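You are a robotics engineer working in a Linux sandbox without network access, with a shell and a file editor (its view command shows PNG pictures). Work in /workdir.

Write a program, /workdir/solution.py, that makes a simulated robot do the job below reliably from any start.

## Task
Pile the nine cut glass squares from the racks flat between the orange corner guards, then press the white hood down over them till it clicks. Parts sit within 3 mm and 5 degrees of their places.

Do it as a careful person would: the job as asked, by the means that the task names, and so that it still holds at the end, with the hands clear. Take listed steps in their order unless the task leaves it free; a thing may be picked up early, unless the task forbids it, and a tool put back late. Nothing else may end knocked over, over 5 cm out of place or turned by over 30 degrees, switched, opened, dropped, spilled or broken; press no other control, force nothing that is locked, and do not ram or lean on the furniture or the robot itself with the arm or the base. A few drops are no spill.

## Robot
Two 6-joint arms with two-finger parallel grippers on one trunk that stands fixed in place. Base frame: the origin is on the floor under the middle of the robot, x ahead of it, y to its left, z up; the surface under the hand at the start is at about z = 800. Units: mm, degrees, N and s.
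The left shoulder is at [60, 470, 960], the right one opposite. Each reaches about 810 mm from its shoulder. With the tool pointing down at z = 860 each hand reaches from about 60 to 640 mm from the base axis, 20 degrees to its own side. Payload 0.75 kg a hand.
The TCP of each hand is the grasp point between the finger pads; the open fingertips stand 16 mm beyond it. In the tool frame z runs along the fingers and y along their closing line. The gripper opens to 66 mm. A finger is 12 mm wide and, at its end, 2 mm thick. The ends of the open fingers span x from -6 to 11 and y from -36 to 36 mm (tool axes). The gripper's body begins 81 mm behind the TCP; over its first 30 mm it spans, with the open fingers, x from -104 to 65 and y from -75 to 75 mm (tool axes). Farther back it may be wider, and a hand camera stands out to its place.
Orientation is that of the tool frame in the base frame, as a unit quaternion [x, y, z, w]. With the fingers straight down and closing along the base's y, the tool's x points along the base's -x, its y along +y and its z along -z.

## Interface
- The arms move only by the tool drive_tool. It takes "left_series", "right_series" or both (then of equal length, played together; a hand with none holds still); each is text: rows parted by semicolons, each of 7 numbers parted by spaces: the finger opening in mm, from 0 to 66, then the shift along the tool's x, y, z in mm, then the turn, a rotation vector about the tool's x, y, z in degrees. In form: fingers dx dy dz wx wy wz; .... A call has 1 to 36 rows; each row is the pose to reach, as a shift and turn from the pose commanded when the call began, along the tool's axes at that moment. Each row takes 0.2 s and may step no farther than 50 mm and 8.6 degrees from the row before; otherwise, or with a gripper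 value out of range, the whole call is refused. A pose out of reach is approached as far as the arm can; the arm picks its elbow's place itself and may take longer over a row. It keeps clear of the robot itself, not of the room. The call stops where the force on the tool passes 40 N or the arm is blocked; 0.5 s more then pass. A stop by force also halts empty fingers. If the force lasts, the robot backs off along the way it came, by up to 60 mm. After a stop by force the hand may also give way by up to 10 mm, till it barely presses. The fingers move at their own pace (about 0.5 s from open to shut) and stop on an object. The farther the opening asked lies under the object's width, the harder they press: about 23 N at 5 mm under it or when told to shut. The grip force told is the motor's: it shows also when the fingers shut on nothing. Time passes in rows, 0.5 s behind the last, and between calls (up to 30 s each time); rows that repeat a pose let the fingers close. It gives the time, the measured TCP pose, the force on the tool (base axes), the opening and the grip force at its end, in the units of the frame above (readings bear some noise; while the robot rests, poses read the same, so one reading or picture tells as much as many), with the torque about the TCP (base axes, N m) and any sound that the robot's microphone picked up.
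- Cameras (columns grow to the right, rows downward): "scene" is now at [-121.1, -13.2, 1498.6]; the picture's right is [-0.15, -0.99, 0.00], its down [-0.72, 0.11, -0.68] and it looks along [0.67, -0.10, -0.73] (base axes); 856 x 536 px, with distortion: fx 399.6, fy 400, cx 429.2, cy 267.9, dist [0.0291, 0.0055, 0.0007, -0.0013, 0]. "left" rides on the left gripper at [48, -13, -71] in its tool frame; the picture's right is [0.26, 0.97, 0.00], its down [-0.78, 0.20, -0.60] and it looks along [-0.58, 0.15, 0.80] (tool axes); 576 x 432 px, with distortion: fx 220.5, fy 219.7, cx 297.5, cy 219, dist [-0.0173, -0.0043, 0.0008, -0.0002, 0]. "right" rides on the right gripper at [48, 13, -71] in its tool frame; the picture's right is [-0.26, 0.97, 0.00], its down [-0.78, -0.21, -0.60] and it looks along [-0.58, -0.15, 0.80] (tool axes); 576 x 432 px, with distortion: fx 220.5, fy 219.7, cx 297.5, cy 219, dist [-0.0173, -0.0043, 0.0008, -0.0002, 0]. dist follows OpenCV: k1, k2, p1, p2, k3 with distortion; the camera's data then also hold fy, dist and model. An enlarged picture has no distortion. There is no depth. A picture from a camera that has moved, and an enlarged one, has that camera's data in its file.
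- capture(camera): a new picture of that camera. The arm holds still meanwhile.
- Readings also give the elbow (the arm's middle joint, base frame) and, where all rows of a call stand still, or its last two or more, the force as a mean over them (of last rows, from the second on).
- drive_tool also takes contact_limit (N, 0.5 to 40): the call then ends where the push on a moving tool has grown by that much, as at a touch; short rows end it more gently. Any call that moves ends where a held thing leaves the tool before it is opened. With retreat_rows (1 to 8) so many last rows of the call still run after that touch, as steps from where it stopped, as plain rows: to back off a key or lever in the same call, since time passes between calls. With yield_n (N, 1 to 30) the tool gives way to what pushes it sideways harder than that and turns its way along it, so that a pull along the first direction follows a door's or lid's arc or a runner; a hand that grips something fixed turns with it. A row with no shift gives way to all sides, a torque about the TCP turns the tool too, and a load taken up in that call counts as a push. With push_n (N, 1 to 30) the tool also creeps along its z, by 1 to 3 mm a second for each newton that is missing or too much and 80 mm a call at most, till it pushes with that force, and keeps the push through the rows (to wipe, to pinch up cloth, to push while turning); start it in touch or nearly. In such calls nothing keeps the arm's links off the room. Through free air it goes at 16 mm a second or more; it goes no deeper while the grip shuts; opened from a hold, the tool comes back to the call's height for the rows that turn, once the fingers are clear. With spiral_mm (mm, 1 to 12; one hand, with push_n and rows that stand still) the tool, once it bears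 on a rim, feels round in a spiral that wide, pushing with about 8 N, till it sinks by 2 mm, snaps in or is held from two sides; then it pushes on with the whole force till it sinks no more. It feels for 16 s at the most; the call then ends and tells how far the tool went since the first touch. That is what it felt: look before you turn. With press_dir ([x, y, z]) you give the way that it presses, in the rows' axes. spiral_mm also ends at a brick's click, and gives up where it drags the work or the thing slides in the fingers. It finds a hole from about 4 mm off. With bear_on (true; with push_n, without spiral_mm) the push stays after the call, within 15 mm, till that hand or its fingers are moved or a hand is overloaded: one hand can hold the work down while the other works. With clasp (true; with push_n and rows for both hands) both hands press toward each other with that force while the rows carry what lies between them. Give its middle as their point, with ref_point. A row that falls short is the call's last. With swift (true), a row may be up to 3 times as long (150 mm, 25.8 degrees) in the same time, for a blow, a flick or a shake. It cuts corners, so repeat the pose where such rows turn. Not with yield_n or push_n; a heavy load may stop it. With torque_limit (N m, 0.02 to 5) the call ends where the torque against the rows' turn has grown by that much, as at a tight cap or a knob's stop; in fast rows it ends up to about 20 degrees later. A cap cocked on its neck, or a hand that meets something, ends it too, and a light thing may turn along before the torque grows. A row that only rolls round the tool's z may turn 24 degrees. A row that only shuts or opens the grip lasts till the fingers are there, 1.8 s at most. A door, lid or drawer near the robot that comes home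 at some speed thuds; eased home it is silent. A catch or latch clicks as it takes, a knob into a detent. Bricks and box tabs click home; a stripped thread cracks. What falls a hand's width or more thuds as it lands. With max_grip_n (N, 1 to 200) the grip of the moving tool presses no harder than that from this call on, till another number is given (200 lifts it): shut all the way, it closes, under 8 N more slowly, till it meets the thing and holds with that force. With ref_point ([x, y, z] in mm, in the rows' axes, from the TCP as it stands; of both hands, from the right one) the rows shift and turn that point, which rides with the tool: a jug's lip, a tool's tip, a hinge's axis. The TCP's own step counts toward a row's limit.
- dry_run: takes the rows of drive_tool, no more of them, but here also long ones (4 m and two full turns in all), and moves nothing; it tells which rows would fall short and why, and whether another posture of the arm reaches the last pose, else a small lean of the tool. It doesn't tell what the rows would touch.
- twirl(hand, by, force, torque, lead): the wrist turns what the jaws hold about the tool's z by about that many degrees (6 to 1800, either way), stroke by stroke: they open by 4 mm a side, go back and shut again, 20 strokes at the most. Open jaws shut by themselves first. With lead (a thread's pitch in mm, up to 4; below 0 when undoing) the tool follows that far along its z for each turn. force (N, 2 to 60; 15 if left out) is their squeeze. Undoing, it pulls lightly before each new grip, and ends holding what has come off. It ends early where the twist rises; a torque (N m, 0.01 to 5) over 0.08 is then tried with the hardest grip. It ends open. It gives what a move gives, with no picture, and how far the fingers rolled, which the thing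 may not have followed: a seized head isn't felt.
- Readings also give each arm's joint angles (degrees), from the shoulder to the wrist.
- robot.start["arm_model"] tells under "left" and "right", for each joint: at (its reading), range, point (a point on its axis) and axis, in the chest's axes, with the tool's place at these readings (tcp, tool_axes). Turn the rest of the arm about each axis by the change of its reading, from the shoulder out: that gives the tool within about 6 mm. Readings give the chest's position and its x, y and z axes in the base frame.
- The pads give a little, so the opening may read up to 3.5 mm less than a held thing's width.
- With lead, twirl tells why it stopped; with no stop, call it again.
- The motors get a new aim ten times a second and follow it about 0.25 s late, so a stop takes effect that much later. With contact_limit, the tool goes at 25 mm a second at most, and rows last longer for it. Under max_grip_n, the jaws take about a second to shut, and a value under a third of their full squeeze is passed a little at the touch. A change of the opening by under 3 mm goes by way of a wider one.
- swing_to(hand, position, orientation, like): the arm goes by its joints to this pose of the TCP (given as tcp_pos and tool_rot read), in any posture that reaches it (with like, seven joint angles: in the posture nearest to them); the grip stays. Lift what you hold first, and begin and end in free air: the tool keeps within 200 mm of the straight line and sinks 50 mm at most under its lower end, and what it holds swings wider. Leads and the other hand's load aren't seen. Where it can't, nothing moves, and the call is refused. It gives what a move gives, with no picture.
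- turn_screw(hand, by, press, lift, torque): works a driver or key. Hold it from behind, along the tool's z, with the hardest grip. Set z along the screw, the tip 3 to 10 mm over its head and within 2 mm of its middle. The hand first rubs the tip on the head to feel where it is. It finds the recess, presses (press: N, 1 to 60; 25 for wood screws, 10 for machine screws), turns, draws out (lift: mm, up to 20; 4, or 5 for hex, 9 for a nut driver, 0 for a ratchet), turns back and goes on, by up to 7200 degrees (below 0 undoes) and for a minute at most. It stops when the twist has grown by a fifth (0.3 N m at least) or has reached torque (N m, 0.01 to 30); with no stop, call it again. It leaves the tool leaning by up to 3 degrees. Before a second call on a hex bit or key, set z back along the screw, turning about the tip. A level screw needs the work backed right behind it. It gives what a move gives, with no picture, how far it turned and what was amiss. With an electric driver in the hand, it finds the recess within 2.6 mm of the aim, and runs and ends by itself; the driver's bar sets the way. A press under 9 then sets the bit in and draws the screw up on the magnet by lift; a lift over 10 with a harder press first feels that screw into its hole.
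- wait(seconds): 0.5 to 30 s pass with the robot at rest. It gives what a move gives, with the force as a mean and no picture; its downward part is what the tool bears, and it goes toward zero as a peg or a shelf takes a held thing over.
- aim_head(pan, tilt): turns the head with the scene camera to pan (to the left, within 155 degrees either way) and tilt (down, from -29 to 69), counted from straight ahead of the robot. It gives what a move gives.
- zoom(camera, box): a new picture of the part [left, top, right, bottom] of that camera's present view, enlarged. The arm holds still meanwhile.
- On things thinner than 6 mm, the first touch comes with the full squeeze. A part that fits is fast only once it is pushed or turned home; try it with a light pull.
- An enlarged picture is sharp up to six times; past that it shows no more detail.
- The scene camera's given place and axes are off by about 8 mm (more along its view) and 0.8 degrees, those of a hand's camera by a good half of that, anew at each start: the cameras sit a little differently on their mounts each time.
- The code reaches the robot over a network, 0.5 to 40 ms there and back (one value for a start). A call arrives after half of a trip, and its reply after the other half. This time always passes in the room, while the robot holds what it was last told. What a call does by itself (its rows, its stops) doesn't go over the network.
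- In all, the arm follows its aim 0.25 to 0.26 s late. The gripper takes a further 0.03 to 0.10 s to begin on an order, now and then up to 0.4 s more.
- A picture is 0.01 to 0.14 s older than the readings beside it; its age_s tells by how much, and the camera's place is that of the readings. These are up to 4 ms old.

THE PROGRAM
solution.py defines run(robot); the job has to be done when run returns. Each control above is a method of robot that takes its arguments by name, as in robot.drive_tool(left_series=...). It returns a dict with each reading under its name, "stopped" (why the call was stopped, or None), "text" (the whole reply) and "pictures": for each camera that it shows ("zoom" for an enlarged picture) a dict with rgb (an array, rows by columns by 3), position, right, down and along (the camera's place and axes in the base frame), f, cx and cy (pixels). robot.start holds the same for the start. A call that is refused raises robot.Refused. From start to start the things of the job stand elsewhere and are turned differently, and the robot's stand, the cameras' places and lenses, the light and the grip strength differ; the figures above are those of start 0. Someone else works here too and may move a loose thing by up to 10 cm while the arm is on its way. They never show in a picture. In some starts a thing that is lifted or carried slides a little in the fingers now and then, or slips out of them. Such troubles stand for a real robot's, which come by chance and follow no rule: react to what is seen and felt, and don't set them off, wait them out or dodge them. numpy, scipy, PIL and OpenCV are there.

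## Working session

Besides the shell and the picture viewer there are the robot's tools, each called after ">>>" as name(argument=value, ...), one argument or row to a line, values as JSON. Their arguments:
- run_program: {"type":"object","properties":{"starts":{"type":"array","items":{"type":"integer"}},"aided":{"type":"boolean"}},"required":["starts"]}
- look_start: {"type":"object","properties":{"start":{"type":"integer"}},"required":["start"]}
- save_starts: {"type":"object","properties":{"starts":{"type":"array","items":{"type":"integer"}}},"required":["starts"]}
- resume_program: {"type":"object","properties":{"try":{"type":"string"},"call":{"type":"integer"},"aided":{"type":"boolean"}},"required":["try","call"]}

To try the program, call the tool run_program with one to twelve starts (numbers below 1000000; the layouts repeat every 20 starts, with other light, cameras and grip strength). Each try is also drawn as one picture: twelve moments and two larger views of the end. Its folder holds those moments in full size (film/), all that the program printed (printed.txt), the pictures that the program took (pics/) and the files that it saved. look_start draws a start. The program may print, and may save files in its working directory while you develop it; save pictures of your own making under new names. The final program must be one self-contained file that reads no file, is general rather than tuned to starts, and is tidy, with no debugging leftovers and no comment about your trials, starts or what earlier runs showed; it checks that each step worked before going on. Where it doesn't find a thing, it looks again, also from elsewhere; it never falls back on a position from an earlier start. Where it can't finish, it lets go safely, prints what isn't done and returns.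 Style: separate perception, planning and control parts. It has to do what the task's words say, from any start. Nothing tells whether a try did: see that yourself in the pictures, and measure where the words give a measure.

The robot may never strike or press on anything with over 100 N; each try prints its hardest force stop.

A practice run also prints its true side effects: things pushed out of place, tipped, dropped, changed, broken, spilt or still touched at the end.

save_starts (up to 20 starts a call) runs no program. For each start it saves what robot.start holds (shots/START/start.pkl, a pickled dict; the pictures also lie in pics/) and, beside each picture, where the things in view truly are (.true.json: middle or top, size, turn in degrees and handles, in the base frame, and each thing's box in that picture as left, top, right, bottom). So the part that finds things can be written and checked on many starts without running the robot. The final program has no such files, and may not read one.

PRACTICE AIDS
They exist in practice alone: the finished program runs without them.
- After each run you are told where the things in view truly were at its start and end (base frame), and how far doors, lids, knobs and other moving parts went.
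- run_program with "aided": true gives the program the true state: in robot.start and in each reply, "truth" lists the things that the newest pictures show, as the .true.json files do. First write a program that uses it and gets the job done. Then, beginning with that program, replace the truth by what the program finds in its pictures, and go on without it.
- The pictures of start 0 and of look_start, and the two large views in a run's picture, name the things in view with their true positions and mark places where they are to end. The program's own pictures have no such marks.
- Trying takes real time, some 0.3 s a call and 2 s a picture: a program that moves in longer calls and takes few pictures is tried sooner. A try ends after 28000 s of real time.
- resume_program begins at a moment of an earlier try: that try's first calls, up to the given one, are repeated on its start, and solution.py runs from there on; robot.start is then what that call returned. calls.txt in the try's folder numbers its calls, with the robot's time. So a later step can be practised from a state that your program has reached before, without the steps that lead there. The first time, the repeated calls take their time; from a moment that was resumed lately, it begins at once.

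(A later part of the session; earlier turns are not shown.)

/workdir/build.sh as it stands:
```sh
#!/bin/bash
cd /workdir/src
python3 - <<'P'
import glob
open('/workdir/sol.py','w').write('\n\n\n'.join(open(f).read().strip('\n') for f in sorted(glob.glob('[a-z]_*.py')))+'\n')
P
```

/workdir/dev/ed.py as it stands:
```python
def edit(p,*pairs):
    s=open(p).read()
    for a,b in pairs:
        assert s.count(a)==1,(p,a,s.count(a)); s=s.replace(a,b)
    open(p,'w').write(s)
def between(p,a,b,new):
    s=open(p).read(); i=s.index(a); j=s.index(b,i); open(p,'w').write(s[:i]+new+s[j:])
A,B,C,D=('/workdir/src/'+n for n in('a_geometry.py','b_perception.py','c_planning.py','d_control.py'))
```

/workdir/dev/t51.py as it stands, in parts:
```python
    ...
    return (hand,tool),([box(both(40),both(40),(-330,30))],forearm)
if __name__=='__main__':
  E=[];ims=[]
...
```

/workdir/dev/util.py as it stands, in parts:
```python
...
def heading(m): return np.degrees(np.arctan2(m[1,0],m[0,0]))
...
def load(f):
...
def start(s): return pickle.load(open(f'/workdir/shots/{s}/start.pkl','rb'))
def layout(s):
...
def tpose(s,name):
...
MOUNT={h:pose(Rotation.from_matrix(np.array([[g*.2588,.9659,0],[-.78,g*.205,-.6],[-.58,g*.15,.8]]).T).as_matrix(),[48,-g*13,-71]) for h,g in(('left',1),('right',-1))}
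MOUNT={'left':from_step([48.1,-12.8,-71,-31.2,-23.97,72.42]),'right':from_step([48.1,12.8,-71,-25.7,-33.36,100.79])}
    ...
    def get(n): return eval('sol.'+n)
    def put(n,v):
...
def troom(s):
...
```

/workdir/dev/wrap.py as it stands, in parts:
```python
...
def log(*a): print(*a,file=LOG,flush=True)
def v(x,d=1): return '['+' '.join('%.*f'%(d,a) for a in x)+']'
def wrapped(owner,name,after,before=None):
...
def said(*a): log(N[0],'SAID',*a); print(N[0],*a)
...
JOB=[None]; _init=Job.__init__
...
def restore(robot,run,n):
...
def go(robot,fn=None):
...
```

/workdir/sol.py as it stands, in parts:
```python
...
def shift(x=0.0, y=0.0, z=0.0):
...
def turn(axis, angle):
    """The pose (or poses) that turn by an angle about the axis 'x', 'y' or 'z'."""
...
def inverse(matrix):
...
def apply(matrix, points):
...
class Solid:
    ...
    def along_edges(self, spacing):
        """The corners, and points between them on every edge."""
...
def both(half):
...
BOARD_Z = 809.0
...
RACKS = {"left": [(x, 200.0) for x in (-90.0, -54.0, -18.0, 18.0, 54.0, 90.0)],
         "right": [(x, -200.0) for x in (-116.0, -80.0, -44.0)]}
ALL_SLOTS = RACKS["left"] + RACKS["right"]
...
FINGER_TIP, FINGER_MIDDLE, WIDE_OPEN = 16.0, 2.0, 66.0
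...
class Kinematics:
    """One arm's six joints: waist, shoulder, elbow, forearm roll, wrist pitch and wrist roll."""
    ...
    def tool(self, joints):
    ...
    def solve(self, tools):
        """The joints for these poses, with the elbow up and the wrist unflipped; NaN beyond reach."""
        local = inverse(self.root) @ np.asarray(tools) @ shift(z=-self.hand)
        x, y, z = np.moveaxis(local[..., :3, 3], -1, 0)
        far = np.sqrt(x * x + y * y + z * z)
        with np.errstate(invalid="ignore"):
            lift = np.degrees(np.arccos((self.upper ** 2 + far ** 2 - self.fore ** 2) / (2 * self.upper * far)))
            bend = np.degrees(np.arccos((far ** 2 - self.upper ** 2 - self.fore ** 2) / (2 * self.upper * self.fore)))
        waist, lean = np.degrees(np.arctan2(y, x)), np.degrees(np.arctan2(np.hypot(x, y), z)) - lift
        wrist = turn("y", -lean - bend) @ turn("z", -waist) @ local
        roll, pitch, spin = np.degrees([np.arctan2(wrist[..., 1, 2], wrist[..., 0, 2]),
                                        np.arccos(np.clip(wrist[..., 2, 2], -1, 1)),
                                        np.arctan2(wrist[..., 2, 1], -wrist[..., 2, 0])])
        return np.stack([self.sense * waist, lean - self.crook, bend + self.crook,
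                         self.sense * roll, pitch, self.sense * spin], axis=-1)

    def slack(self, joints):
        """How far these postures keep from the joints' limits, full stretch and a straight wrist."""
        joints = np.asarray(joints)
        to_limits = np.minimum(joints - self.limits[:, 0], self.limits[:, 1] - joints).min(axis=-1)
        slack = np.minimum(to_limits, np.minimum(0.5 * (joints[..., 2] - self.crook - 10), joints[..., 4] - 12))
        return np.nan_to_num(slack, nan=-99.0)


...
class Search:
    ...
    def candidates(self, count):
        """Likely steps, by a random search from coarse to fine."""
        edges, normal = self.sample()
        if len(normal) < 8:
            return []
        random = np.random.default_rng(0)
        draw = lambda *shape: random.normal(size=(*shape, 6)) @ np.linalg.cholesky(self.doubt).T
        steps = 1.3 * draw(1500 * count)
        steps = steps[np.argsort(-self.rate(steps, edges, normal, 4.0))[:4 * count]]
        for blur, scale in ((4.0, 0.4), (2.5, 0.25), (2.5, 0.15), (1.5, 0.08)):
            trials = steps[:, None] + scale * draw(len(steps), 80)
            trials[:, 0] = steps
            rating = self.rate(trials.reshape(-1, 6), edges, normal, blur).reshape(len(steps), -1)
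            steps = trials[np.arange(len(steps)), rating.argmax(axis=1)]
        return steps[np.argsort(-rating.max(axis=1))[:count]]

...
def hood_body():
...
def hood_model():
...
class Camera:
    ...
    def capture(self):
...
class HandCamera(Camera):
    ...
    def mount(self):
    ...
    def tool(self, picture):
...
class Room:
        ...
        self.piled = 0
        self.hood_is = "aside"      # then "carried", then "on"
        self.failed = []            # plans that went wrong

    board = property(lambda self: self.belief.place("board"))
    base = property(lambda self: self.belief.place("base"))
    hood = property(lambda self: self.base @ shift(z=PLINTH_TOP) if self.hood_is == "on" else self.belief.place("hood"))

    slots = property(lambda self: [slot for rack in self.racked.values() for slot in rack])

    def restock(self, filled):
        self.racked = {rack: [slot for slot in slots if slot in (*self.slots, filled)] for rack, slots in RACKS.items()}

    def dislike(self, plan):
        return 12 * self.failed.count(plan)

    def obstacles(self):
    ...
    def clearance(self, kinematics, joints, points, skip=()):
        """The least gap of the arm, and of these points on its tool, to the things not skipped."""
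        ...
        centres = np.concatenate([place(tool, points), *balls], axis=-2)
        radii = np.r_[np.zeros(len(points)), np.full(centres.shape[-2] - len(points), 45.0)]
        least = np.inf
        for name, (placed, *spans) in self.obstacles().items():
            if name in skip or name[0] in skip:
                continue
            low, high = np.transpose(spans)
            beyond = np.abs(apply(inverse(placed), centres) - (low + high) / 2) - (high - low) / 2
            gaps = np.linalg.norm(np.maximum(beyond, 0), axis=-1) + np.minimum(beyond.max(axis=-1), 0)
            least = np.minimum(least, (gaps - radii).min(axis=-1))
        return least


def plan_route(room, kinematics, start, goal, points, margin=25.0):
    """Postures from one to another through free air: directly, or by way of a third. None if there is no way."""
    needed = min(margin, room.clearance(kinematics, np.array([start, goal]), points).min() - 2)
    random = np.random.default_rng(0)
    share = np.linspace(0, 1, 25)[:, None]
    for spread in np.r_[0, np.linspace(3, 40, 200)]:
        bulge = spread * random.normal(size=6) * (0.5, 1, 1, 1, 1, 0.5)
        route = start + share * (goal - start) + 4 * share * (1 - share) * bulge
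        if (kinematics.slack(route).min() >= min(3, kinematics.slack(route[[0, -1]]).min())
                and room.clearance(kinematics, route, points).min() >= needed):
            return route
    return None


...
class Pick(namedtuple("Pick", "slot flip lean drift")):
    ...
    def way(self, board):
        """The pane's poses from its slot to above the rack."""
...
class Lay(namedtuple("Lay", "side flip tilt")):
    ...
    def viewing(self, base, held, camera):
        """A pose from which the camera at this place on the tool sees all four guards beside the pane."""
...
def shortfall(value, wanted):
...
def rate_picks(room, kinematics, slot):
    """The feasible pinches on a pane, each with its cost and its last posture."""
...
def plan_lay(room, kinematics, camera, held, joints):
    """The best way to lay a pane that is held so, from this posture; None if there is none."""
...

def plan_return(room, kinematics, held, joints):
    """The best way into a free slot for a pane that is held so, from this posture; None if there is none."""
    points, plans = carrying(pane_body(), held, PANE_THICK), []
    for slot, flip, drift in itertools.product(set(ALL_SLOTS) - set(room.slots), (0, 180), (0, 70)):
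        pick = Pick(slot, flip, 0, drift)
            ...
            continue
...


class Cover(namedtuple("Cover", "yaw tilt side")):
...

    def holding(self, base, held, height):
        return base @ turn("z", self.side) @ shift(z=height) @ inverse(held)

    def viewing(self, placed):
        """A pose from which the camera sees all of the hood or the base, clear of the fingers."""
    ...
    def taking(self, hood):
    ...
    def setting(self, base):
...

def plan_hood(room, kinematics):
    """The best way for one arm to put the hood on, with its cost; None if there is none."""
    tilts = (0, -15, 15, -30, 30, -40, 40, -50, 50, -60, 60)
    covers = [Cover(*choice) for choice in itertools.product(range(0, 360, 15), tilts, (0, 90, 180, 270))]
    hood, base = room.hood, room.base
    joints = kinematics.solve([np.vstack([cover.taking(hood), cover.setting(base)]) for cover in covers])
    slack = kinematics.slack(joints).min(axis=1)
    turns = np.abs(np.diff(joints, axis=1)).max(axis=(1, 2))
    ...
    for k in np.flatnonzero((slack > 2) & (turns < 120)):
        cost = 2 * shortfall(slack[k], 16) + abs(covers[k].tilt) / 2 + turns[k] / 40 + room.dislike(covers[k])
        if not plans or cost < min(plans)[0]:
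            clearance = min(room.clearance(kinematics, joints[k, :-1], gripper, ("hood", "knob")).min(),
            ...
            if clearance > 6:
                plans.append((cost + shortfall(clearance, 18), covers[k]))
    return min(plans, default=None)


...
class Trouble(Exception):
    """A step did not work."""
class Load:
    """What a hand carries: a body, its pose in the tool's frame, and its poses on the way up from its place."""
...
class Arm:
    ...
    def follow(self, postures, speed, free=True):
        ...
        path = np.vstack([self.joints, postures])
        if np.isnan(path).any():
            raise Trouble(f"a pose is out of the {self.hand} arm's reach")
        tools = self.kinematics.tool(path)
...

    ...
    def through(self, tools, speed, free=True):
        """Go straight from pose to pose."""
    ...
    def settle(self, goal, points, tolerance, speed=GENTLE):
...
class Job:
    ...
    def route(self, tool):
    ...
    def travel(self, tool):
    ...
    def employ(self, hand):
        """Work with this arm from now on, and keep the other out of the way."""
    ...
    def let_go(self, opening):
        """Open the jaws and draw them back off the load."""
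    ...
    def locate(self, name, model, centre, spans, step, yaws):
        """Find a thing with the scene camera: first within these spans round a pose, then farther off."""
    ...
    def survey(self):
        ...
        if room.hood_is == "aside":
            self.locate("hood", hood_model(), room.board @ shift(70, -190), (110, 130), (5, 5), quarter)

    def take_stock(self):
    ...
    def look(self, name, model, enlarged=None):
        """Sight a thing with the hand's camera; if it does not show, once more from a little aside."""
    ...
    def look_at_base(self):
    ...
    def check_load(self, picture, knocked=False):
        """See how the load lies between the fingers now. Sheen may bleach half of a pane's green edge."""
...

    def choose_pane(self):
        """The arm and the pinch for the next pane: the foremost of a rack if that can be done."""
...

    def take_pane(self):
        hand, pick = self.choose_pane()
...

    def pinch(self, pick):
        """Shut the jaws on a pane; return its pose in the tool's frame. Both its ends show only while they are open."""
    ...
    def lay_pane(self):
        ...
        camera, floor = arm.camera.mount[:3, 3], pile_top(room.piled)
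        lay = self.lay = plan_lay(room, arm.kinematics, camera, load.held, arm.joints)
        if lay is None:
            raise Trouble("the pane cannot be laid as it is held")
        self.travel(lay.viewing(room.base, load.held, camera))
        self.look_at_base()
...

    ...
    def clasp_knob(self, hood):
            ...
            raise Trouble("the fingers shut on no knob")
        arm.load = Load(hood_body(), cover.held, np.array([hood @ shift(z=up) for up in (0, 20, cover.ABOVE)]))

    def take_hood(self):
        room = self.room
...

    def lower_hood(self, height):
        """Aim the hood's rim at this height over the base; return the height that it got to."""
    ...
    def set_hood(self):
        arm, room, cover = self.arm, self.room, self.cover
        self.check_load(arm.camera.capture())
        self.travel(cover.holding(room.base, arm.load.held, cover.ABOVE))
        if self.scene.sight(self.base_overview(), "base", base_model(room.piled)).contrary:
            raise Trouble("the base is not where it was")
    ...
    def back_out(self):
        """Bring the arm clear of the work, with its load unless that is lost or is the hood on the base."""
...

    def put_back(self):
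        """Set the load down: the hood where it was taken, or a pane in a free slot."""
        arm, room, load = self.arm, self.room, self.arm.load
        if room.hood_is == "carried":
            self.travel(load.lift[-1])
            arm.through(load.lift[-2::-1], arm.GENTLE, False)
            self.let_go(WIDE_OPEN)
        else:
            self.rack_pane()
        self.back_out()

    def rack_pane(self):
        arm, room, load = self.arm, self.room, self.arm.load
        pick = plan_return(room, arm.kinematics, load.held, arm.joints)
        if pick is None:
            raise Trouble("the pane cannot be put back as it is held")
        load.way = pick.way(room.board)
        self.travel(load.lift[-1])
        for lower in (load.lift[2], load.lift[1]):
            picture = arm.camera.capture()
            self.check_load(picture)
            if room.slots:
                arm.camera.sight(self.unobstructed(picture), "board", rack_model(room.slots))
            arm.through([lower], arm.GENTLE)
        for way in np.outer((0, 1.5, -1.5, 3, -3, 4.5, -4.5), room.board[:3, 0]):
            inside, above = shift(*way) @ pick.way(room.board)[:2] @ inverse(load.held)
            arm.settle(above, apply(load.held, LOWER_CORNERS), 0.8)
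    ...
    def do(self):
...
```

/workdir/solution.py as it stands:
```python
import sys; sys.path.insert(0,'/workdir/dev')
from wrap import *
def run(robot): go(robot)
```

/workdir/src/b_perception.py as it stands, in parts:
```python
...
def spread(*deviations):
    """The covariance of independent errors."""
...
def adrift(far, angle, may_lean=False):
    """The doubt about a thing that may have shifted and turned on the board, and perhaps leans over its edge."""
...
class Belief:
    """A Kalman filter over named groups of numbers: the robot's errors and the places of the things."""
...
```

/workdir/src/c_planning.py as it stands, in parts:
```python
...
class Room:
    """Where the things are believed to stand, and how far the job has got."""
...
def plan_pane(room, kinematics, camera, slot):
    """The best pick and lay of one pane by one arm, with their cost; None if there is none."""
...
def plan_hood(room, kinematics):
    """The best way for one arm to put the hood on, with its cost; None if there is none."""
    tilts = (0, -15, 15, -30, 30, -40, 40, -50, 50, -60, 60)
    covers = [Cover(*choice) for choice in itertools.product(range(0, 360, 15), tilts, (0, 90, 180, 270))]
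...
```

```bash
cd /workdir/dev && export OMP_NUM_THREADS=1; ls; python3 - <<'E'
from util import *
print([ (t['name'],t.get('size'),t['centre'],t.get('yaw')) for t in layout(5) if 'glass sq' not in t['name']])
for s in range(20):
    r=troom(s); B=r.board; st=start(s)
    print(s,B[:2,3].round(),round(heading(B),1),'base',(inverse(B)@r.base)[:2,3].round(),round(heading(inverse(B)@r.base)),'hood',(inverse(B)@r.hood)[:2,3].round(),round(heading(inverse(B)@r.hood)),st['chest position'],(inverse(B)@tpose(s,'board'))[:2,3].round())
E
```

```text
__pycache__
brief.py
data.py
ed.py
exp.json
exp_aside.py
exp_pinch.py
exp_pop.py
exp_pop2.py
exp_slip.py
exp_trace.py
faults.py
faults2.py
final_036.py
lib0.py
odd.py
plain.py
refit.py
show.sh
t1.py
t10.py
t11.py
t12.py
t13.py
t14.py
t15.py
t16.py
t17.py
t18.py
t19.py
t2.py
t20.py
t21.py
t22.py
t23.py
t24.py
t25.py
t26.py
t27.py
t28.py
t29.py
t3.py
t30.py
t33.py
t34.py
t35.py
t36.py
t37.py
t38.py
t39.py
t4.py
t40.py
t41.py
t42.py
t43.py
t44.py
t5.py
t50.py
t51.py
t52.py
t6.py
t7.py
t8.py
t9.py
util.py
wrap.py
[('square packing base', [142.0, 142.0, 98.0], [502.0, 118.0, 858.0], -60.0), ('white packing hood', [127.0, 127.0, 92.0], [563.0, -91.0, 855.0], -89.0), ('first square of the single glass strip', [109.0, 109.0, 5.0], [352.0, -297.0, 802.0], -91.0), ('packing board', [540.0, 290.0, 37.0], [486.0, 103.0, 818.0], -89.0), ('second square of the single glass strip', [109.0, 109.0, 5.0], [461.0, -299.0, 802.0], -91.0)]
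0 [383. -57.] 0.0 base [53. 46.] 171 hood [  78. -176.] 150 [0.0, -0.0, 959.7] [-1. -0.]
1 [481.  79.] 0.0 base [-25.  28.] 159 hood [  76. -195.] -90 [0.0, -0.2, 960.0] [-0.  0.]
2 [438. -70.] 0.0 base [ 27. -22.] -30 hood [  75. -195.] -90 [0.0, 0.1, 960.0] [0. 0.]
3 [384. 129.] -1.0 base [-24.  17.] -116 hood [  73. -196.] -90 [0.1, 0.1, 959.9] [-0. -1.]
4 [383. -88.] 1.0 base [74. 14.] 137 hood [  72. -222.] -107 [-0.1, -0.1, 959.9] [ 0. -0.]
5 [486. 103.] 1.0 base [16. 15.] -61 hood [  74. -195.] -90 [-0.0, -0.0, 960.1] [ 0. -0.]
6 [373. -16.] 0.0 base [ 36. -27.] 16 hood [  78. -195.] -90 [0.1, -0.1, 960.0] [1. 0.]
7 [389. -20.] -2.0 base [23. 32.] -135 hood [  84. -204.] 140 [-0.1, -0.3, 960.0] [0. 0.]
8 [390. -13.] -1.0 base [-39. -22.] 70 hood [  75. -195.] -90 [0.0, -0.0, 960.0] [-0. -1.]
9 [489. 136.] -2.0 base [80. 28.] 28 hood [  70. -165.] 165 [0.2, 0.1, 959.9] [ 0. -0.]
10 [435. -49.] -2.0 base [-50.  16.] 80 hood [  92. -203.] 131 [0.0, -0.0, 960.0] [-0.  0.]
11 [379.  62.] 0.0 base [-22.  16.] -108 hood [  77. -179.] 14 [-0.1, 0.0, 960.0] [0. 0.]
12 [475. 120.] 1.0 base [44. -3.] 156 hood [  73. -196.] -90 [-0.1, -0.2, 959.7] [-0. -0.]
13 [379.  43.] 1.0 base [-52.  27.] -88 hood [  71. -150.] 60 [-0.0, -0.0, 959.9] [1. 0.]
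14 [387.  -8.] 0.0 base [-53. -41.] 90 hood [  74. -196.] -90 [0.1, 0.1, 960.1] [-0. -1.]
15 [374.  94.] 1.0 base [-47.   3.] -19 hood [  64. -220.] -13 [0.0, -0.0, 960.1] [1. 0.]
16 [375. -20.] 0.0 base [88. 54.] -1 hood [  77. -240.] -78 [-0.0, -0.0, 960.0] [0. 0.]
17 [369. -11.] 1.0 base [33.  3.] -134 hood [  79. -224.] 41 [0.1, -0.0, 960.1] [ 0. -0.]
18 [466. -81.] 0.0 base [111.  50.] -3 hood [  90. -159.] -117 [0.0, -0.0, 960.1] [0. 1.]
19 [421. -38.] 0.0 base [45.  2.] 16 hood [  94. -213.] 88 [0.0, -0.1, 959.9] [0. 0.]
```

```bash
cd /workdir/dev && export OMP_NUM_THREADS=1; cat > t53.py <<'E'
from util import *
rng=np.random.default_rng(int(sys.argv[1])); K={h:Kinematics(start(0),h) for h in RACKS}
H=[inverse(r.board)@r.hood for r in map(troom,range(20))]
def sample(rng):
  while 1:
    board=shift(rng.uniform(365,495),rng.uniform(-100,145),809)@turn('z',rng.uniform(-2,2))
    base=board@shift(rng.uniform(-60,112),rng.uniform(-45,55))@turn('z',rng.uniform(-180,180)); hood=board@H[rng.integers(20)]
    if np.linalg.norm((base-hood)[:2,3])<185: continue
    B=Belief(); B.put('level',[809],spread(1))
    for n,p in(('board',board),('base',base),('hood',hood)): B.put(n,(p[0,3],p[1,3],0,0,0,heading(p)),adrift(1,1))
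    return Room(B)
if __name__=='__main__':
  for i in range(int(sys.argv[2])):
    room=sample(rng); out=[]
    order=RACKS['left']+RACKS['right']
    for k,slot in enumerate(order):
        room.piled=k; room.racked={r:[s for s in S if s in order[k:]] for r,S in RACKS.items()}
        if k in(0,5,6,8):
            for h in (('left','right') if k<6 else ('right','left')):
                p=plan_pane(room,K[h],MOUNT[h][:3,3],slot)
                if p: break
            out.append('%s%.0f'%(h[0],p[0]) if p else 'NONE')
    room.piled=9; room.racked={r:[] for r in RACKS}
    p=[p for h in RACKS if (p:=plan_hood(room,K[h]))]
    print(room.board[:2,3].round(),room.base[:2,3].round(),round(heading(room.base)),room.hood[:2,3].round(),out,'hood','%.0f t%d'%(min(p)[0],min(p)[1].tilt) if p else 'NONE',flush=True)
E
sed -i 's/tilts = (0, -15, 15, -30, 30, -40, 40, -50, 50, -60, 60)/tilts = (0, -15, 15, -30, 30, -40, 40, -50, 50, 55, -60, 60, 65)/' ../src/c_planning.py && (cd .. && ./build.sh)
(timeout 500 python3 t53.py 1 120 > /tmp/mc1 &  timeout 500 python3 t53.py 2 120 > /tmp/mc2; wait); cat /tmp/mc1 /tmp/mc2 | wc -l; grep -h NONE /tmp/mc1 /tmp/mc2
```

```text
118
[489.  95.] [574. 145.] -171 [567. -99.] ['l3', 'l20', 'NONE', 'l56'] hood NONE
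[426. -33.] [529.  17.] 52 [ 499. -274.] ['l49', 'NONE', 'r12', 'r12'] hood 28 t55
[482. 105.] [589. 118.] 95 [ 544. -116.] ['l6', 'l21', 'l49', 'l45'] hood NONE
[449.  67.] [540. 116.] -87 [ 532. -156.] ['l3', 'l8', 'r29', 'r39'] hood NONE
[482. -50.] [561.   0.] 123 [ 551. -247.] ['l38', 'NONE', 'r10', 'r14'] hood 31 t55
```

```bash
cd /workdir/dev && export OMP_NUM_THREADS=1; python3 - <<'E'
from util import *
K={h:Kinematics(start(0),h) for h in RACKS}
print(K['left'].limits.T,K['left'].crook,K['left'].upper,K['left'].fore)
for f in sorted(glob.glob('/workdir/runs/0[34]*/moves.pkl')):
    M=pickle.load(open(f,'rb'))
    if not M: continue
    s=[K[m['hand']].slack(m['rows']).min() for m in M]; k=int(np.argmin(s))
    if s[k]<2.5:
        m=M[k]; r=m['rows'][np.argmin(K[m['hand']].slack(m['rows']))]
        print(f.split('/')[-2],m['n'],round(s[k],1),r.round(),m['load'],sum(np.array(s)<2.5))
E
```

```text
[[-175. -104.    2. -175. -105. -175.]
 [ 175.   70.  178.  175.  126.  175.]] 11.235725247430048 305.8427864115811 299.9684816776589
035_start112 241 2.5 [ 59.  43.  26.  15.  85. 153.] aside 1
038_start312 319 -2.7 [ 47.  61.  16.  25.  47. 152.] carried 4
042_start512 341 -1.1 [ 46.  62.  19.  31.  46. 150.] carried 3
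```

```bash
cd /workdir/dev && cp ../sol.py sol_042.py && cp -r ../src src_042 && python3 - <<'E'
from ed import *
edit(A,('''        """The joints for these poses, with the elbow up and the wrist unflipped; NaN beyond reach."""''',
'''        """The joints for these poses, with the elbow up and the wrist unflipped; beyond reach, at full stretch."""'''),
('''        with np.errstate(invalid="ignore"):
            lift = np.degrees(np.arccos((self.upper ** 2 + far ** 2 - self.fore ** 2) / (2 * self.upper * far)))
            bend = np.degrees(np.arccos((far ** 2 - self.upper ** 2 - self.fore ** 2) / (2 * self.upper * self.fore)))
''','''        angle = lambda cosine: np.degrees(np.arccos(np.clip(cosine, -1, 1)))
        lift = angle((self.upper ** 2 + far ** 2 - self.fore ** 2) / (2 * self.upper * far))
        bend = angle((far ** 2 - self.upper ** 2 - self.fore ** 2) / (2 * self.upper * self.fore))
'''),
('''        roll, pitch, spin = np.degrees([np.arctan2(wrist[..., 1, 2], wrist[..., 0, 2]),
                                        np.arccos(np.clip(wrist[..., 2, 2], -1, 1)),
                                        np.arctan2(wrist[..., 2, 1], -wrist[..., 2, 0])])
''','''        roll = np.degrees(np.arctan2(wrist[..., 1, 2], wrist[..., 0, 2]))
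        spin = np.degrees(np.arctan2(wrist[..., 2, 1], -wrist[..., 2, 0]))
'''),
("self.sense * roll, pitch, self.sense * spin]","self.sense * roll, angle(wrist[..., 2, 2]), self.sense * spin]"),
('''        slack = np.minimum(to_limits, np.minimum(0.5 * (joints[..., 2] - self.crook - 10), joints[..., 4] - 12))
        return np.nan_to_num(slack, nan=-99.0)''','''        return np.minimum(to_limits, np.minimum(0.5 * (joints[..., 2] - self.crook - 10), joints[..., 4] - 12))'''))

edit(C,('''    slots = property(lambda self: [slot for rack in self.racked.values() for slot in rack])
''','''    slots = property(lambda self: [slot for rack in self.racked.values() for slot in rack])
    free_slots = property(lambda self: [slot for slot in ALL_SLOTS if slot not in self.slots])
'''),
('''        radii = np.r_[np.zeros(len(points)), np.full(centres.shape[-2] - len(points), 45.0)]
        least = np.inf
''','''        radii = np.r_[np.zeros(len(points)), np.full(centres.shape[-2] - len(points), 45.0)]
        return self.least_gap(centres, radii, skip)

    def least_gap(self, centres, radii, skip):
        least = np.inf
'''),
('''            least = np.minimum(least, (gaps - radii).min(axis=-1))
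        return least
''','''            least = np.minimum(least, (gaps - radii).min(axis=-1))
        return least

    def free_places(self, shoulders):
        """Where else the hood can stand on the board, the handiest for both arms first."""
        places = [self.board @ shift(x, y) for x in (-72, 0, 72) for y in range(-200, 201, 20)]
        edges = hood_body().along_edges(10)
        free = [place for place in places if self.least_gap(apply(place, edges), 0, ("table", "hood", "knob")) > 12]
        return sorted(free, key=lambda place: np.linalg.norm(shoulders - place[:3, 3], axis=1).max())
'''),
('''    random = np.random.default_rng(0)
    share = np.linspace(0, 1, 25)[:, None]
''','''    slack = min(3, kinematics.slack(start), max(kinematics.slack(goal), 0)) - 0.01
    random = np.random.default_rng(0)
    share = np.linspace(0, 1, 25)[:, None]
'''),
('''        if (kinematics.slack(route).min() >= min(3, kinematics.slack(route[[0, -1]]).min())
                and room.clearance(kinematics, route, points).min() >= needed):
''','''        if kinematics.slack(route).min() >= slack and room.clearance(kinematics, route, points).min() >= needed:
'''),
('''def plan_return(room, kinematics, held, joints):
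    """The best way into a free slot for a pane that is held so, from this posture; None if there is none."""''',
'''def plan_return(room, kinematics, held, joints, slots):
    """The best way into one of these slots for a pane that is held so, from this posture; None if there is none."""'''),
("itertools.product(set(ALL_SLOTS) - set(room.slots), (0, 180), (0, 70))","itertools.product(slots, (0, 180), (0, 70))"),
('''    def holding(self, base, held, height):
        return base @ turn("z", self.side) @ shift(z=height) @ inverse(held)
''','''    def way(self, place):
        """The hood's poses from a place to above it."""
        return np.array([place @ shift(z=up) for up in (0, 20, self.ABOVE)])

    def holding(self, base, held, height):
        return base @ turn("z", self.side) @ shift(z=height) @ inverse(held)
'''),
('''def plan_hood(room, kinematics):
    """The best way for one arm to put the hood on, with its cost; None if there is none."""
''','''def plan_hood(room, kinematics, place):
    """The best way for one arm to put the hood on the base, or at a place if one is given; None if there is none.

    A tool that tilts far back brings its camera down to the hood's top, where it sees little of the hood.
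    """
'''),
('''    joints = kinematics.solve([np.vstack([cover.taking(hood), cover.setting(base)]) for cover in covers])
''','''    ending = lambda cover: cover.setting(base) if place is None else cover.taking(place @ turn("z", cover.side))[::-1]
    joints = kinematics.solve([np.vstack([cover.taking(hood), ending(cover)]) for cover in covers])
'''),
('''        cost = 2 * shortfall(slack[k], 16) + abs(covers[k].tilt) / 2 + turns[k] / 40 + room.dislike(covers[k])
''','''        cover = covers[k]
        cost = 2 * shortfall(slack[k], 16) + turns[k] / 40 + room.dislike(cover)
        cost += abs(cover.tilt) / 2 + shortfall(cover.tilt, -45)
'''),
("plans.append((cost + shortfall(clearance, 18), covers[k]))","plans.append((cost + shortfall(clearance, 18), cover))"))

edit(D,('''        if np.isnan(path).any():
''','''        if self.kinematics.slack(postures).min() < min(0, self.kinematics.slack(self.joints) - 1):
'''),
('''            self.locate("hood", hood_model(), room.board @ shift(70, -190), (110, 130), (5, 5), quarter)
''','''            about = shift(*room.hood[:2, 3], BOARD_Z) if "hood" in self.belief.groups else room.board @ shift(70, -190)
            self.locate("hood", hood_model(), about, (110, 130), (5, 5), quarter)
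'''),
('''        lay = self.lay = plan_lay(room, arm.kinematics, camera, load.held, arm.joints)
        if lay is None:
            raise Trouble("the pane cannot be laid as it is held")
''','''        lay = self.lay = plan_lay(room, arm.kinematics, camera, load.held, arm.joints)
        if lay is None:
            return self.pass_on
'''),
('''        arm.load = Load(hood_body(), cover.held, np.array([hood @ shift(z=up) for up in (0, 20, cover.ABOVE)]))
''','''        arm.load = Load(hood_body(), cover.held, cover.way(hood))
'''),
('''        pick = plan_return(room, arm.kinematics, load.held, arm.joints)
''','''        pick = (plan_return(room, arm.kinematics, load.held, arm.joints, self.handy_slots())
                or plan_return(room, arm.kinematics, load.held, arm.joints, room.free_slots))
'''))
between(D,'    def choose_pane(self):','    def take_pane(self):','''    def pane_plans(self, slots):
        """The ways from these slots to the base, each as its cost, the hand and the pinch."""
        return [(plan[0] + 12 * (arm is not self.arm), hand, plan[1]) for hand, arm in self.arms.items()
                for slot in slots if (plan := plan_pane(self.room, arm.kinematics, arm.camera.mount[:3, 3], slot))]

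    def handy_slots(self):
        """The free slots from which a pane could be brought to the base."""
        return [slot for slot in self.room.free_slots if self.pane_plans([slot])]

    def choose_pane(self):
        """The hand and the pinch for the next pane: the foremost of a rack, or any, or one to move to a handy slot."""
        room = self.room
        plans = self.pane_plans([rack[0] for rack in room.racked.values() if rack]) or self.pane_plans(room.slots)
        if plans:
            return min(plans)[1:]
        handy = self.handy_slots()
        picks = [(cost, hand, pick, lifted) for hand, arm in self.arms.items() for slot in room.slots
                 for cost, pick, lifted in rate_picks(room, arm.kinematics, slot)]
        for _, hand, pick, lifted in sorted(picks):
            if plan_return(room, self.arms[hand].kinematics, pick.held, lifted, handy):
                return hand, pick
        raise Trouble("no arm can bring another pane to the base")

''')
between(D,'    def take_hood(self):','    def lower_hood(self','''    def choose_cover(self):
        """The hand and the grip for the hood, and the place to move it to first if no arm gets to the base with it."""
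        shoulders = np.array([arm.kinematics.root[:3, 3] for arm in self.arms.values()])
        for place in (None, *self.room.free_places(shoulders)[:6]):
            plans = [(*plan, hand) for hand, arm in self.arms.items()
                     if (plan := plan_hood(self.room, arm.kinematics, place))]
            if plans:
                return *min(plans)[1:], place
        raise Trouble("no arm can bring the hood to the base")

    def take_hood(self):
        cover, hand, place = self.choose_cover()
        self.employ(hand)
        arm, room, self.cover = self.arm, self.room, cover
        if place is None:
            self.travel(cover.setting(room.base)[0])
            self.look_at_base()
        self.travel(cover.viewing(room.hood))
        self.look("hood", hood_model())
        arm.settle(cover.tool(room.hood, 15, 25), [(x, 0, 0) for x in both(20)], 3)
        self.look("hood", hood_model())
        self.clasp_knob(room.hood)
        room.hood_is = "carried"
        arm.through(arm.load.lift[1:], arm.GENTLE)
        self.check_load(arm.camera.capture())
        if place is None:
            return self.set_hood
        arm.load.way = cover.way(place @ turn("z", cover.side))
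        return self.pass_on

''')
edit(D,('''        self.check_load(arm.camera.capture())
        self.travel(cover.holding(room.base, arm.load.held, cover.ABOVE))
''','''        self.travel(cover.holding(room.base, arm.load.held, cover.ABOVE))
'''))
between(D,'    def put_back(self):','    def rack_pane(self):','''    def put_back(self):
        """Set the load down: the hood on the board, or a pane in a free slot."""
        if self.room.hood_is == "carried":
            self.stand_hood()
        else:
            self.rack_pane()
        self.back_out()

    def pass_on(self):
        """Set down a load that this arm cannot bring to the base, to be taken anew."""
        self.put_back()
        self.setbacks += 1
        return self.recover

    def stand_hood(self):
        """Lower the hood to its place. If it hangs askew and the arm cannot level it, the board does."""
        arm, load = self.arm, self.arm.load
        if arm.kinematics.slack(arm.kinematics.solve(load.lift)).min() < 2:
            load.held = self.cover.held
        self.travel(load.lift[-1])
        arm.settle(load.lift[-1], apply(load.held, hood_body().corners), 3)
        arm.through(load.lift[-2::-1], arm.GENTLE, False)
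        self.belief["hood"][:2] = load.way[0, :2, 3]
        self.let_go(WIDE_OPEN)

''')
E
cd .. && ./build.sh && cat build.sh && awk 'length>120' sol.py; python3 --version; grep -n "nan\|NaN\|LinAlg" sol.py
```

```text
#!/bin/bash
cd /workdir/src
python3 - <<'P'
import glob
open('/workdir/sol.py','w').write('\n\n\n'.join(open(f).read().strip('\n') for f in sorted(glob.glob('[a-z]_*.py')))+'\n')
P
Python 3.13.15
1247:        self.failures = Trouble, robot.Refused, np.linalg.LinAlgError
```

```bash
cd /workdir && cat dev/exp_pop.py; cat > dev/exp_512.py <<'E'
import sys; sys.path.insert(0,'/workdir/dev')
from wrap import *
def fn(robot):
    job=restore(robot,'042_start512',317)
    job.check_load(job.arm.camera.capture())
    job.do()
def run(robot): go(robot,fn)
E
cp dev/exp_512.py solution.py
```

```text
import sys; sys.path.insert(0,'/workdir/dev')
from wrap import *
def show(job,what):
    arm=job.arm; r=arm.reply
    print(what,'rim',v((inverse(job.room.base)@arm.pose@job.held)[:3,3]),'aim-read',v(arm.aim[:3,3]-arm.reading[:3,3]),'F',r[arm.hand+'_contact_force'],'M',r[arm.hand+'_moment'],r.get('heard'))
def look(job):
    r=job.robot.capture(camera='scene'); print([ (t['name'][:18],t['centre']) for t in r.get('truth',[]) if 'hood' in t['name'] or 'base' in t['name']])
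def exp(robot):
    job=restore(robot,'039_start414',313); arm=job.arm; job.held=arm.load.held; print(job.cover)
    job.lower_hood(PLINTH_TOP-2); show(job,'press'); print(arm.reply['text'][-400:]); look(job)
    for k in range(14):
        arm.send([shift(z=1)@arm.aim]); show(job,'up %d'%(k+1))
        if arm.reply.get('heard'): print(arm.reply['text'][-300:]); look(job); break
    for k in range(10):
        arm.send([shift(z=-2)@arm.aim]); show(job,'down %d'%(2*k+2))
    look(job)
    for k in range(16):
        arm.send([shift(z=2)@arm.aim]); show(job,'up %d'%(2*k+2))
        if arm.reply.get('heard'): break
def run(robot): go(robot,exp)
```

>>> resume_program(
  try="042_start512",
  call=317,
)

```text
start 512: the program ran to its end; ended at 639 s after 16 calls; force stops 0; side effects: none; picture: runs/043_start512/film.png
truly, at the start (base frame, mm): square packing base middle [520.0, 118.0, 858.0], turned 157.0 degrees; cut glass square middle [383.0, 319.0, 871.0], turned -89.0 degrees; cut glass square middle [419.0, 320.0, 871.0], turned -89.0 degrees; cut glass square middle [455.0, 320.0, 871.0], turned -89.0 degrees; cut glass square middle [491.0, 320.0, 871.0], turned -89.0 degrees; cut glass square middle [527.0, 321.0, 871.0], turned -89.0 degrees; cut glass square middle [563.0, 321.0, 871.0], turned -89.0 degrees; cut glass square middle [361.0, -81.0, 871.0], turned -89.0 degrees; cut glass square middle [397.0, -81.0, 871.0], turned -89.0 degrees; cut glass square middle [433.0, -80.0, 871.0], turned -89.0 degrees; white packing hood middle [552.0, -74.0, 855.0], turned -89.0 degrees; packing board middle [475.0, 120.0, 818.0], turned -89.0 degrees; first square of the single glass strip middle [352.0, -297.0, 802.0], turned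 -91.0 degrees; second square of the single glass strip middle [461.0, -299.0, 802.0], turned -91.0 degrees; top square of the stack middle [725.0, 365.0, 973.0], turned -89.0 degrees; stacked glass square middle [724.0, 367.0, 963.0], turned -90.0 degrees
truly, at the end (base frame, mm): square packing base middle [520.0, 117.0, 858.0], turned 157.0 degrees; cut glass square middle [521.0, 116.0, 856.0], turned -113.0 degrees; cut glass square middle [521.0, 116.0, 861.0], turned -113.0 degrees; cut glass square middle [520.0, 115.0, 866.0], turned -113.0 degrees; cut glass square middle [520.0, 116.0, 871.0], turned -113.0 degrees; cut glass square middle [521.0, 118.0, 876.0], turned -113.0 degrees; cut glass square middle [520.0, 117.0, 881.0], turned -112.0 degrees; cut glass square middle [519.0, 116.0, 886.0], turned -23.0 degrees; cut glass square middle [518.0, 116.0, 891.0], turned -23.0 degrees; cut glass square middle [520.0, 118.0, 896.0], turned -23.0 degrees; white packing hood middle [520.0, 117.0, 888.0], turned -113.0 degrees; single glass square middle [358.0, -467.0, 802.0], turned -83.0 degrees; first square of the single glass strip middle [352.0, -297.0, 802.0], turned -91.0 degrees; second square of the single glass strip middle [461.0, -299.0, 802.0], turned -91.0 degrees
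333 Done: the panes lie flat between the guards and the hood has clicked home.
```

```bash
cd /workdir && cat > dev/exp_512.py <<'E'
import sys; sys.path.insert(0,'/workdir/dev')
from wrap import *
def fn(robot):
    job=restore(robot,'042_start512',317); arm=job.arm; robot.n=N[0]=340
    arm.reply=robot.start; arm.aim=shift(z=6)@arm.reading; arm.aim_known=False
    job.check_load(arm.camera.capture())
    job.do()
def run(robot): go(robot,fn)
E
cp dev/exp_512.py solution.py
```

```text
(no output)
```

>>> resume_program(
  try="042_start512",
  call=340,
)

```text
start 512: the program ran to its end; ended at 714 s after 39 calls; force stops 0; side effects: none; picture: runs/044_start512/film.png
truly, at the start (base frame, mm): square packing base middle [520.0, 118.0, 858.0], turned 157.0 degrees; cut glass square middle [383.0, 319.0, 871.0], turned -89.0 degrees; cut glass square middle [419.0, 320.0, 871.0], turned -89.0 degrees; cut glass square middle [455.0, 320.0, 871.0], turned -89.0 degrees; cut glass square middle [491.0, 320.0, 871.0], turned -89.0 degrees; cut glass square middle [527.0, 321.0, 871.0], turned -89.0 degrees; cut glass square middle [563.0, 321.0, 871.0], turned -89.0 degrees; cut glass square middle [361.0, -81.0, 871.0], turned -89.0 degrees; cut glass square middle [397.0, -81.0, 871.0], turned -89.0 degrees; cut glass square middle [433.0, -80.0, 871.0], turned -89.0 degrees; white packing hood middle [552.0, -74.0, 855.0], turned -89.0 degrees; packing board middle [475.0, 120.0, 818.0], turned -89.0 degrees; first square of the single glass strip middle [352.0, -297.0, 802.0], turned -91.0 degrees; second square of the single glass strip middle [461.0, -299.0, 802.0], turned -91.0 degrees; top square of the stack middle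 [725.0, 365.0, 973.0], turned -89.0 degrees; stacked glass square middle [724.0, 367.0, 963.0], turned -90.0 degrees
truly, at the end (base frame, mm): square packing base middle [520.0, 117.0, 858.0], turned 157.0 degrees; cut glass square middle [520.0, 116.0, 856.0], turned -113.0 degrees; cut glass square middle [520.0, 116.0, 861.0], turned -113.0 degrees; cut glass square middle [520.0, 116.0, 866.0], turned -113.0 degrees; cut glass square middle [520.0, 116.0, 871.0], turned -113.0 degrees; cut glass square middle [521.0, 118.0, 876.0], turned -113.0 degrees; cut glass square middle [520.0, 117.0, 881.0], turned -112.0 degrees; cut glass square middle [519.0, 116.0, 886.0], turned -23.0 degrees; cut glass square middle [518.0, 116.0, 891.0], turned -23.0 degrees; cut glass square middle [520.0, 118.0, 896.0], turned -23.0 degrees; white packing hood middle [520.0, 117.0, 888.0], turned -113.0 degrees; single glass square middle [358.0, -467.0, 802.0], turned -83.0 degrees; first square of the single glass strip middle [352.0, -297.0, 802.0], turned -91.0 degrees; second square of the single glass strip middle [461.0, -299.0, 802.0], turned -91.0 degrees
379 Done: the panes lie flat between the guards and the hood has clicked home.
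```

```bash
cd /workdir && grep -v " hood \[\| pile \[" runs/044_start512/log.txt | cut -c1-150 | head -80
```

```text
341 held change [0.8 -2.4 -0.8 -1.6 -0.9 -0.1] in base [-2.3 -0.3 107.4]
343 base [0.2 -0.1 -0.0 -0.1 0.1 0.0] sup 0.96/198 z2 0 prior [0.8 0.7 0.8 0.3 0.3 0.3] 0.7s
349 settle 6 moves, miss 7.9
350 held change [0.0 0.1 -0.0 0.1 -0.0 0.0] in base [0.1 1.4 120.0]
350 base [0.0 0.0 0.0 0.0 0.0 0.0] sup 0.00/0 z2 0 prior [1.4 1.1 1.5 0.4 0.4 0.3] 0.1s
356 settle 6 moves, miss 3.9
357 held change [-0.0 0.0 0.0 -0.0 -0.0 -0.1] in base [1.4 -0.2 111.9]
357 base [0.0 0.0 0.0 0.0 0.0 0.0] sup 0.00/0 z2 0 prior [1.5 1.1 1.7 0.4 0.4 0.3] 0.1s
359 settle 2 moves, miss 1.0
360 held change [0.0 0.0 0.0 0.0 -0.0 -0.0] in base [-0.3 -0.1 107.5]
360 base [0.0 0.0 0.0 0.0 0.0 0.0] sup 0.00/0 z2 0 prior [1.6 1.1 1.8 0.4 0.4 0.3] 0.1s
361 contact move, off [0.1 -0.3 22.1] 1.9 deg op 28.1 27.1
362 contact move, off [0.0 -0.9 3.7] 0.2 deg op 28.1 27.3
367 settle 5 moves, miss 1.1
368 held change [-0.0 0.1 0.1 0.0 -0.0 -0.0] in base [-2.2 -2.7 104.7]
368 base [0.0 0.0 0.0 0.0 0.0 0.0] sup 0.00/0 z2 0 prior [1.6 1.1 1.9 0.4 0.4 0.3] 0.1s
369 contact move, off [2.2 0.7 1.0] 0.2 deg op 28.1 27.4
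370 contact move, off [1.9 1.3 6.6] 0.7 deg op 28.1 27.1
371 contact move, off [2.1 2.3 7.3] 1.2 deg op 28.1 27.1
372 drive_tool heard snap
372 contact move, off [3.4 3.1 13.4] 2.0 deg op 28.1 27.0
374 grip 66.0 65.9
375 contact move, off [-0.6 1.8 5.9] 1.1 deg op 65.9 0.0
379 SAID Done: the panes lie flat between the guards and the hood has clicked home.
level [809.9]
('scene', 'mount') [11.1 -1.3 -14.1 1.3 0.7 -1.2]
('left', 'mount') [6.1 1.1 -6.7 0.2 -0.3 0.2]
('left', 'joints') [-1.9 -0.4 0.1 4.1 0.6 0.9]
('right', 'mount') [1.8 2.9 -1.2 0.5 0.2 0.6]
('right', 'joints') [-1.8 -1.3 0.4 4.6 -0.5 0.2]
board [475.4 121.2 0.0 0.0 -0.0 1.1]
base [521.6 118.9 -0.0 -0.0 0.0 -22.1]
hood [552.1 -73.1 2.6 -0.1 -0.3 1.1]
```

```bash
cd /workdir && cat > dev/relay.py <<'E'
import sys; sys.path.insert(0,'/workdir/dev')
from wrap import *
FAR=[(90.0,200.0),(-44.0,-200.0)]
pp,pl,ph=sol.plan_pane,sol.plan_lay,sol.plan_hood
sol.plan_pane=lambda room,k,c,slot: None if slot in FAR else pp(room,k,c,slot)
sol.plan_lay=lambda *a: None if JOB[0].pick.slot in FAR else pl(*a)
moved=[]
def plan_hood(room,k,place):
    if place is None and not moved: return None
    if place is not None: log(N[0],'PLACE',v((inverse(room.board)@place)[:2,3]))
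    return ph(room,k,place)
sol.plan_hood=plan_hood
wrapped(Job,'stand_hood',lambda *a:moved.append(1))
wrapped(Job,'pass_on',lambda *a:0,lambda *a:said('passing on'))
def run(robot): go(robot)
E
cp dev/relay.py solution.py
```

```text
(no output)
```

>>> run_program(
  starts=[605,612,609,614],
)

```text
start 605: the program ran to its end; ended at 886 s after 422 calls; force stops 0; side effects: none; picture: runs/045_start605/film.png
truly, at the start (base frame, mm): square packing base middle [502.0, 118.0, 858.0], turned -60.0 degrees; cut glass square middle [393.0, 302.0, 871.0], turned -89.0 degrees; cut glass square middle [429.0, 302.0, 871.0], turned -89.0 degrees; cut glass square middle [465.0, 303.0, 871.0], turned -89.0 degrees; cut glass square middle [501.0, 303.0, 871.0], turned -89.0 degrees; cut glass square middle [537.0, 304.0, 871.0], turned -89.0 degrees; cut glass square middle [573.0, 304.0, 871.0], turned -89.0 degrees; cut glass square middle [372.0, -98.0, 871.0], turned -89.0 degrees; cut glass square middle [408.0, -98.0, 871.0], turned -89.0 degrees; cut glass square middle [444.0, -98.0, 871.0], turned -89.0 degrees; white packing hood middle [563.0, -91.0, 855.0], turned -89.0 degrees; packing board middle [486.0, 103.0, 818.0], turned -89.0 degrees; first square of the single glass strip middle [352.0, -297.0, 802.0], turned -91.0 degrees; second square of the single glass strip middle [461.0, -299.0, 802.0], turned -91.0 degrees
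truly, at the end (base frame, mm): square packing base middle [504.0, 119.0, 858.0], turned -61.0 degrees; cut glass square middle [504.0, 119.0, 856.0], turned -61.0 degrees; cut glass square middle [502.0, 119.0, 861.0], turned -61.0 degrees; cut glass square middle [504.0, 120.0, 866.0], turned -61.0 degrees; cut glass square middle [503.0, 117.0, 871.0], turned -151.0 degrees; cut glass square middle [504.0, 119.0, 876.0], turned -61.0 degrees; cut glass square middle [505.0, 118.0, 896.0], turned -151.0 degrees; cut glass square middle [503.0, 118.0, 881.0], turned -61.0 degrees; cut glass square middle [503.0, 118.0, 886.0], turned -61.0 degrees; cut glass square middle [504.0, 118.0, 891.0], turned -61.0 degrees; white packing hood middle [504.0, 119.0, 888.0], turned -61.0 degrees; single glass square middle [358.0, -467.0, 802.0], turned -83.0 degrees; first square of the single glass strip middle [352.0, -297.0, 802.0], turned -91.0 degrees; second square of the single glass strip middle [461.0, -299.0, 802.0], turned -91.0 degrees
236 passing on
300 passing on
370 passing on
422 Done: the panes lie flat between the guards and the hood has clicked home.

start 612: the program ran to its end; ended at 866 s after 422 calls; force stops 0; side effects: none; picture: runs/045_start612/film.png
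truly, at the start (base frame, mm): square packing base middle [520.0, 118.0, 858.0], turned 157.0 degrees; cut glass square middle [382.0, 319.0, 871.0], turned -89.0 degrees; cut glass square middle [418.0, 320.0, 871.0], turned -89.0 degrees; cut glass square middle [454.0, 320.0, 871.0], turned -89.0 degrees; cut glass square middle [490.0, 321.0, 871.0], turned -89.0 degrees; cut glass square middle [526.0, 321.0, 871.0], turned -89.0 degrees; cut glass square middle [562.0, 321.0, 871.0], turned -89.0 degrees; cut glass square middle [361.0, -81.0, 871.0], turned -89.0 degrees; cut glass square middle [397.0, -80.0, 871.0], turned -89.0 degrees; cut glass square middle [433.0, -80.0, 871.0], turned -89.0 degrees; white packing hood middle [552.0, -74.0, 855.0], turned -89.0 degrees; single glass square middle [358.0, -467.0, 802.0], turned -83.0 degrees; first square of the left glass strip middle [606.0, -638.0, 802.0], turned -90.0 degrees; first square of the middle glass strip middle [606.0, -748.0, 802.0], turned -90.0 degrees; first square of the right glass strip middle [607.0, -858.0, 802.0], turned -90.0 degrees; second square of the left glass strip middle [715.0, -638.0, 802.0], turned -90.0 degrees
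truly, at the end (base frame, mm): square packing base middle [521.0, 117.0, 858.0], turned 157.0 degrees; white packing hood middle [521.0, 117.0, 888.0], turned -23.0 degrees; single glass square middle [358.0, -467.0, 802.0], turned -83.0 degrees; first square of the single glass strip middle [352.0, -297.0, 802.0], turned -91.0 degrees; second square of the single glass strip middle [461.0, -299.0, 802.0], turned -91.0 degrees
248 passing on
315 passing on
379 passing on
422 Done: the panes lie flat between the guards and the hood has clicked home.

start 609: the program ran to its end; ended at 878 s after 421 calls; force stops 0; side effects: none; picture: runs/045_start609/film.png
truly, at the start (base frame, mm): square packing base middle [570.0, 161.0, 858.0], turned 26.0 degrees; cut glass square middle [406.0, 339.0, 871.0], turned -92.0 degrees; cut glass square middle [442.0, 338.0, 871.0], turned -92.0 degrees; cut glass square middle [478.0, 337.0, 871.0], turned -92.0 degrees; cut glass square middle [514.0, 335.0, 871.0], turned -92.0 degrees; cut glass square middle [550.0, 334.0, 871.0], turned -92.0 degrees; cut glass square middle [586.0, 333.0, 871.0], turned -92.0 degrees; cut glass square middle [366.0, -60.0, 871.0], turned -92.0 degrees; cut glass square middle [402.0, -61.0, 871.0], turned -92.0 degrees; cut glass square middle [438.0, -62.0, 871.0], turned -92.0 degrees; white packing hood middle [553.0, -31.0, 855.0], turned 163.0 degrees; top square of the stack middle [725.0, 365.0, 973.0], turned -89.0 degrees; stacked glass square middle [724.0, 367.0, 963.0], turned -90.0 degrees; stacked glass square middle [727.0, 365.0, 968.0], turned -90.0 degrees; first square of the single glass strip middle [352.0, -297.0, 802.0], turned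 -91.0 degrees; stacked glass square middle [724.0, 366.0, 958.0], turned -90.0 degrees
truly, at the end (base frame, mm): square packing base middle [572.0, 160.0, 858.0], turned 26.0 degrees; white packing hood middle [572.0, 160.0, 888.0], turned -154.0 degrees; single glass square middle [358.0, -467.0, 802.0], turned -83.0 degrees; first square of the single glass strip middle [352.0, -297.0, 802.0], turned -91.0 degrees; second square of the single glass strip middle [461.0, -299.0, 802.0], turned -91.0 degrees
244 passing on
313 passing on
378 passing on
421 Done: the panes lie flat between the guards and the hood has clicked home.

start 614: the program ran to its end; ended at 877 s after 418 calls; force stops 0; side effects: none; picture: runs/045_start614/film.png
truly, at the start (base frame, mm): square packing base middle [334.0, -49.0, 858.0], turned 90.0 degrees; cut glass square middle [298.0, 192.0, 871.0], turned -90.0 degrees; cut glass square middle [334.0, 192.0, 871.0], turned -90.0 degrees; cut glass square middle [370.0, 192.0, 871.0], turned -90.0 degrees; cut glass square middle [406.0, 191.0, 871.0], turned -90.0 degrees; cut glass square middle [442.0, 191.0, 871.0], turned -90.0 degrees; cut glass square middle [478.0, 191.0, 871.0], turned -90.0 degrees; cut glass square middle [270.0, -208.0, 871.0], turned -90.0 degrees; cut glass square middle [306.0, -208.0, 871.0], turned -90.0 degrees; cut glass square middle [342.0, -208.0, 871.0], turned -90.0 degrees; white packing hood middle [461.0, -204.0, 855.0], turned -90.0 degrees; packing board middle [387.0, -9.0, 818.0], turned -90.0 degrees; top square of the stack middle [625.0, 266.0, 973.0], turned -89.0 degrees; stacked glass square middle [624.0, 267.0, 963.0], turned -90.0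 degrees; stacked glass square middle [627.0, 265.0, 968.0], turned -90.0 degrees; stacked glass square middle [624.0, 266.0, 958.0], turned -90.0 degrees
truly, at the end (base frame, mm): square packing base middle [334.0, -49.0, 858.0], turned 90.0 degrees; cut glass square middle [335.0, -50.0, 856.0], turned 180.0 degrees; cut glass square middle [334.0, -50.0, 861.0], turned 180.0 degrees; cut glass square middle [333.0, -50.0, 866.0], turned 180.0 degrees; cut glass square middle [333.0, -50.0, 871.0], turned 180.0 degrees; cut glass square middle [335.0, -49.0, 876.0], turned -90.0 degrees; cut glass square middle [334.0, -50.0, 896.0], turned -180.0 degrees; cut glass square middle [335.0, -49.0, 881.0], turned -90.0 degrees; cut glass square middle [335.0, -49.0, 886.0], turned -90.0 degrees; cut glass square middle [335.0, -49.0, 891.0], turned -90.0 degrees; white packing hood middle [334.0, -49.0, 888.0], turned -90.0 degrees; single glass square middle [258.0, -567.0, 802.0], turned -83.0 degrees; first square of the single glass strip middle [252.0, -397.0, 802.0], turned -91.0 degrees; second square of the single glass strip middle [361.0, -399.0, 802.0], turned -91.0 degrees; third square of the single glass strip middle [470.0, -401.0, 802.0], turned -91.0 degrees
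239 passing on
296 passing on
357 Setback: the hood is not where it was.
377 passing on
418 Done: the panes lie flat between the guards and the hood has clicked home.
```

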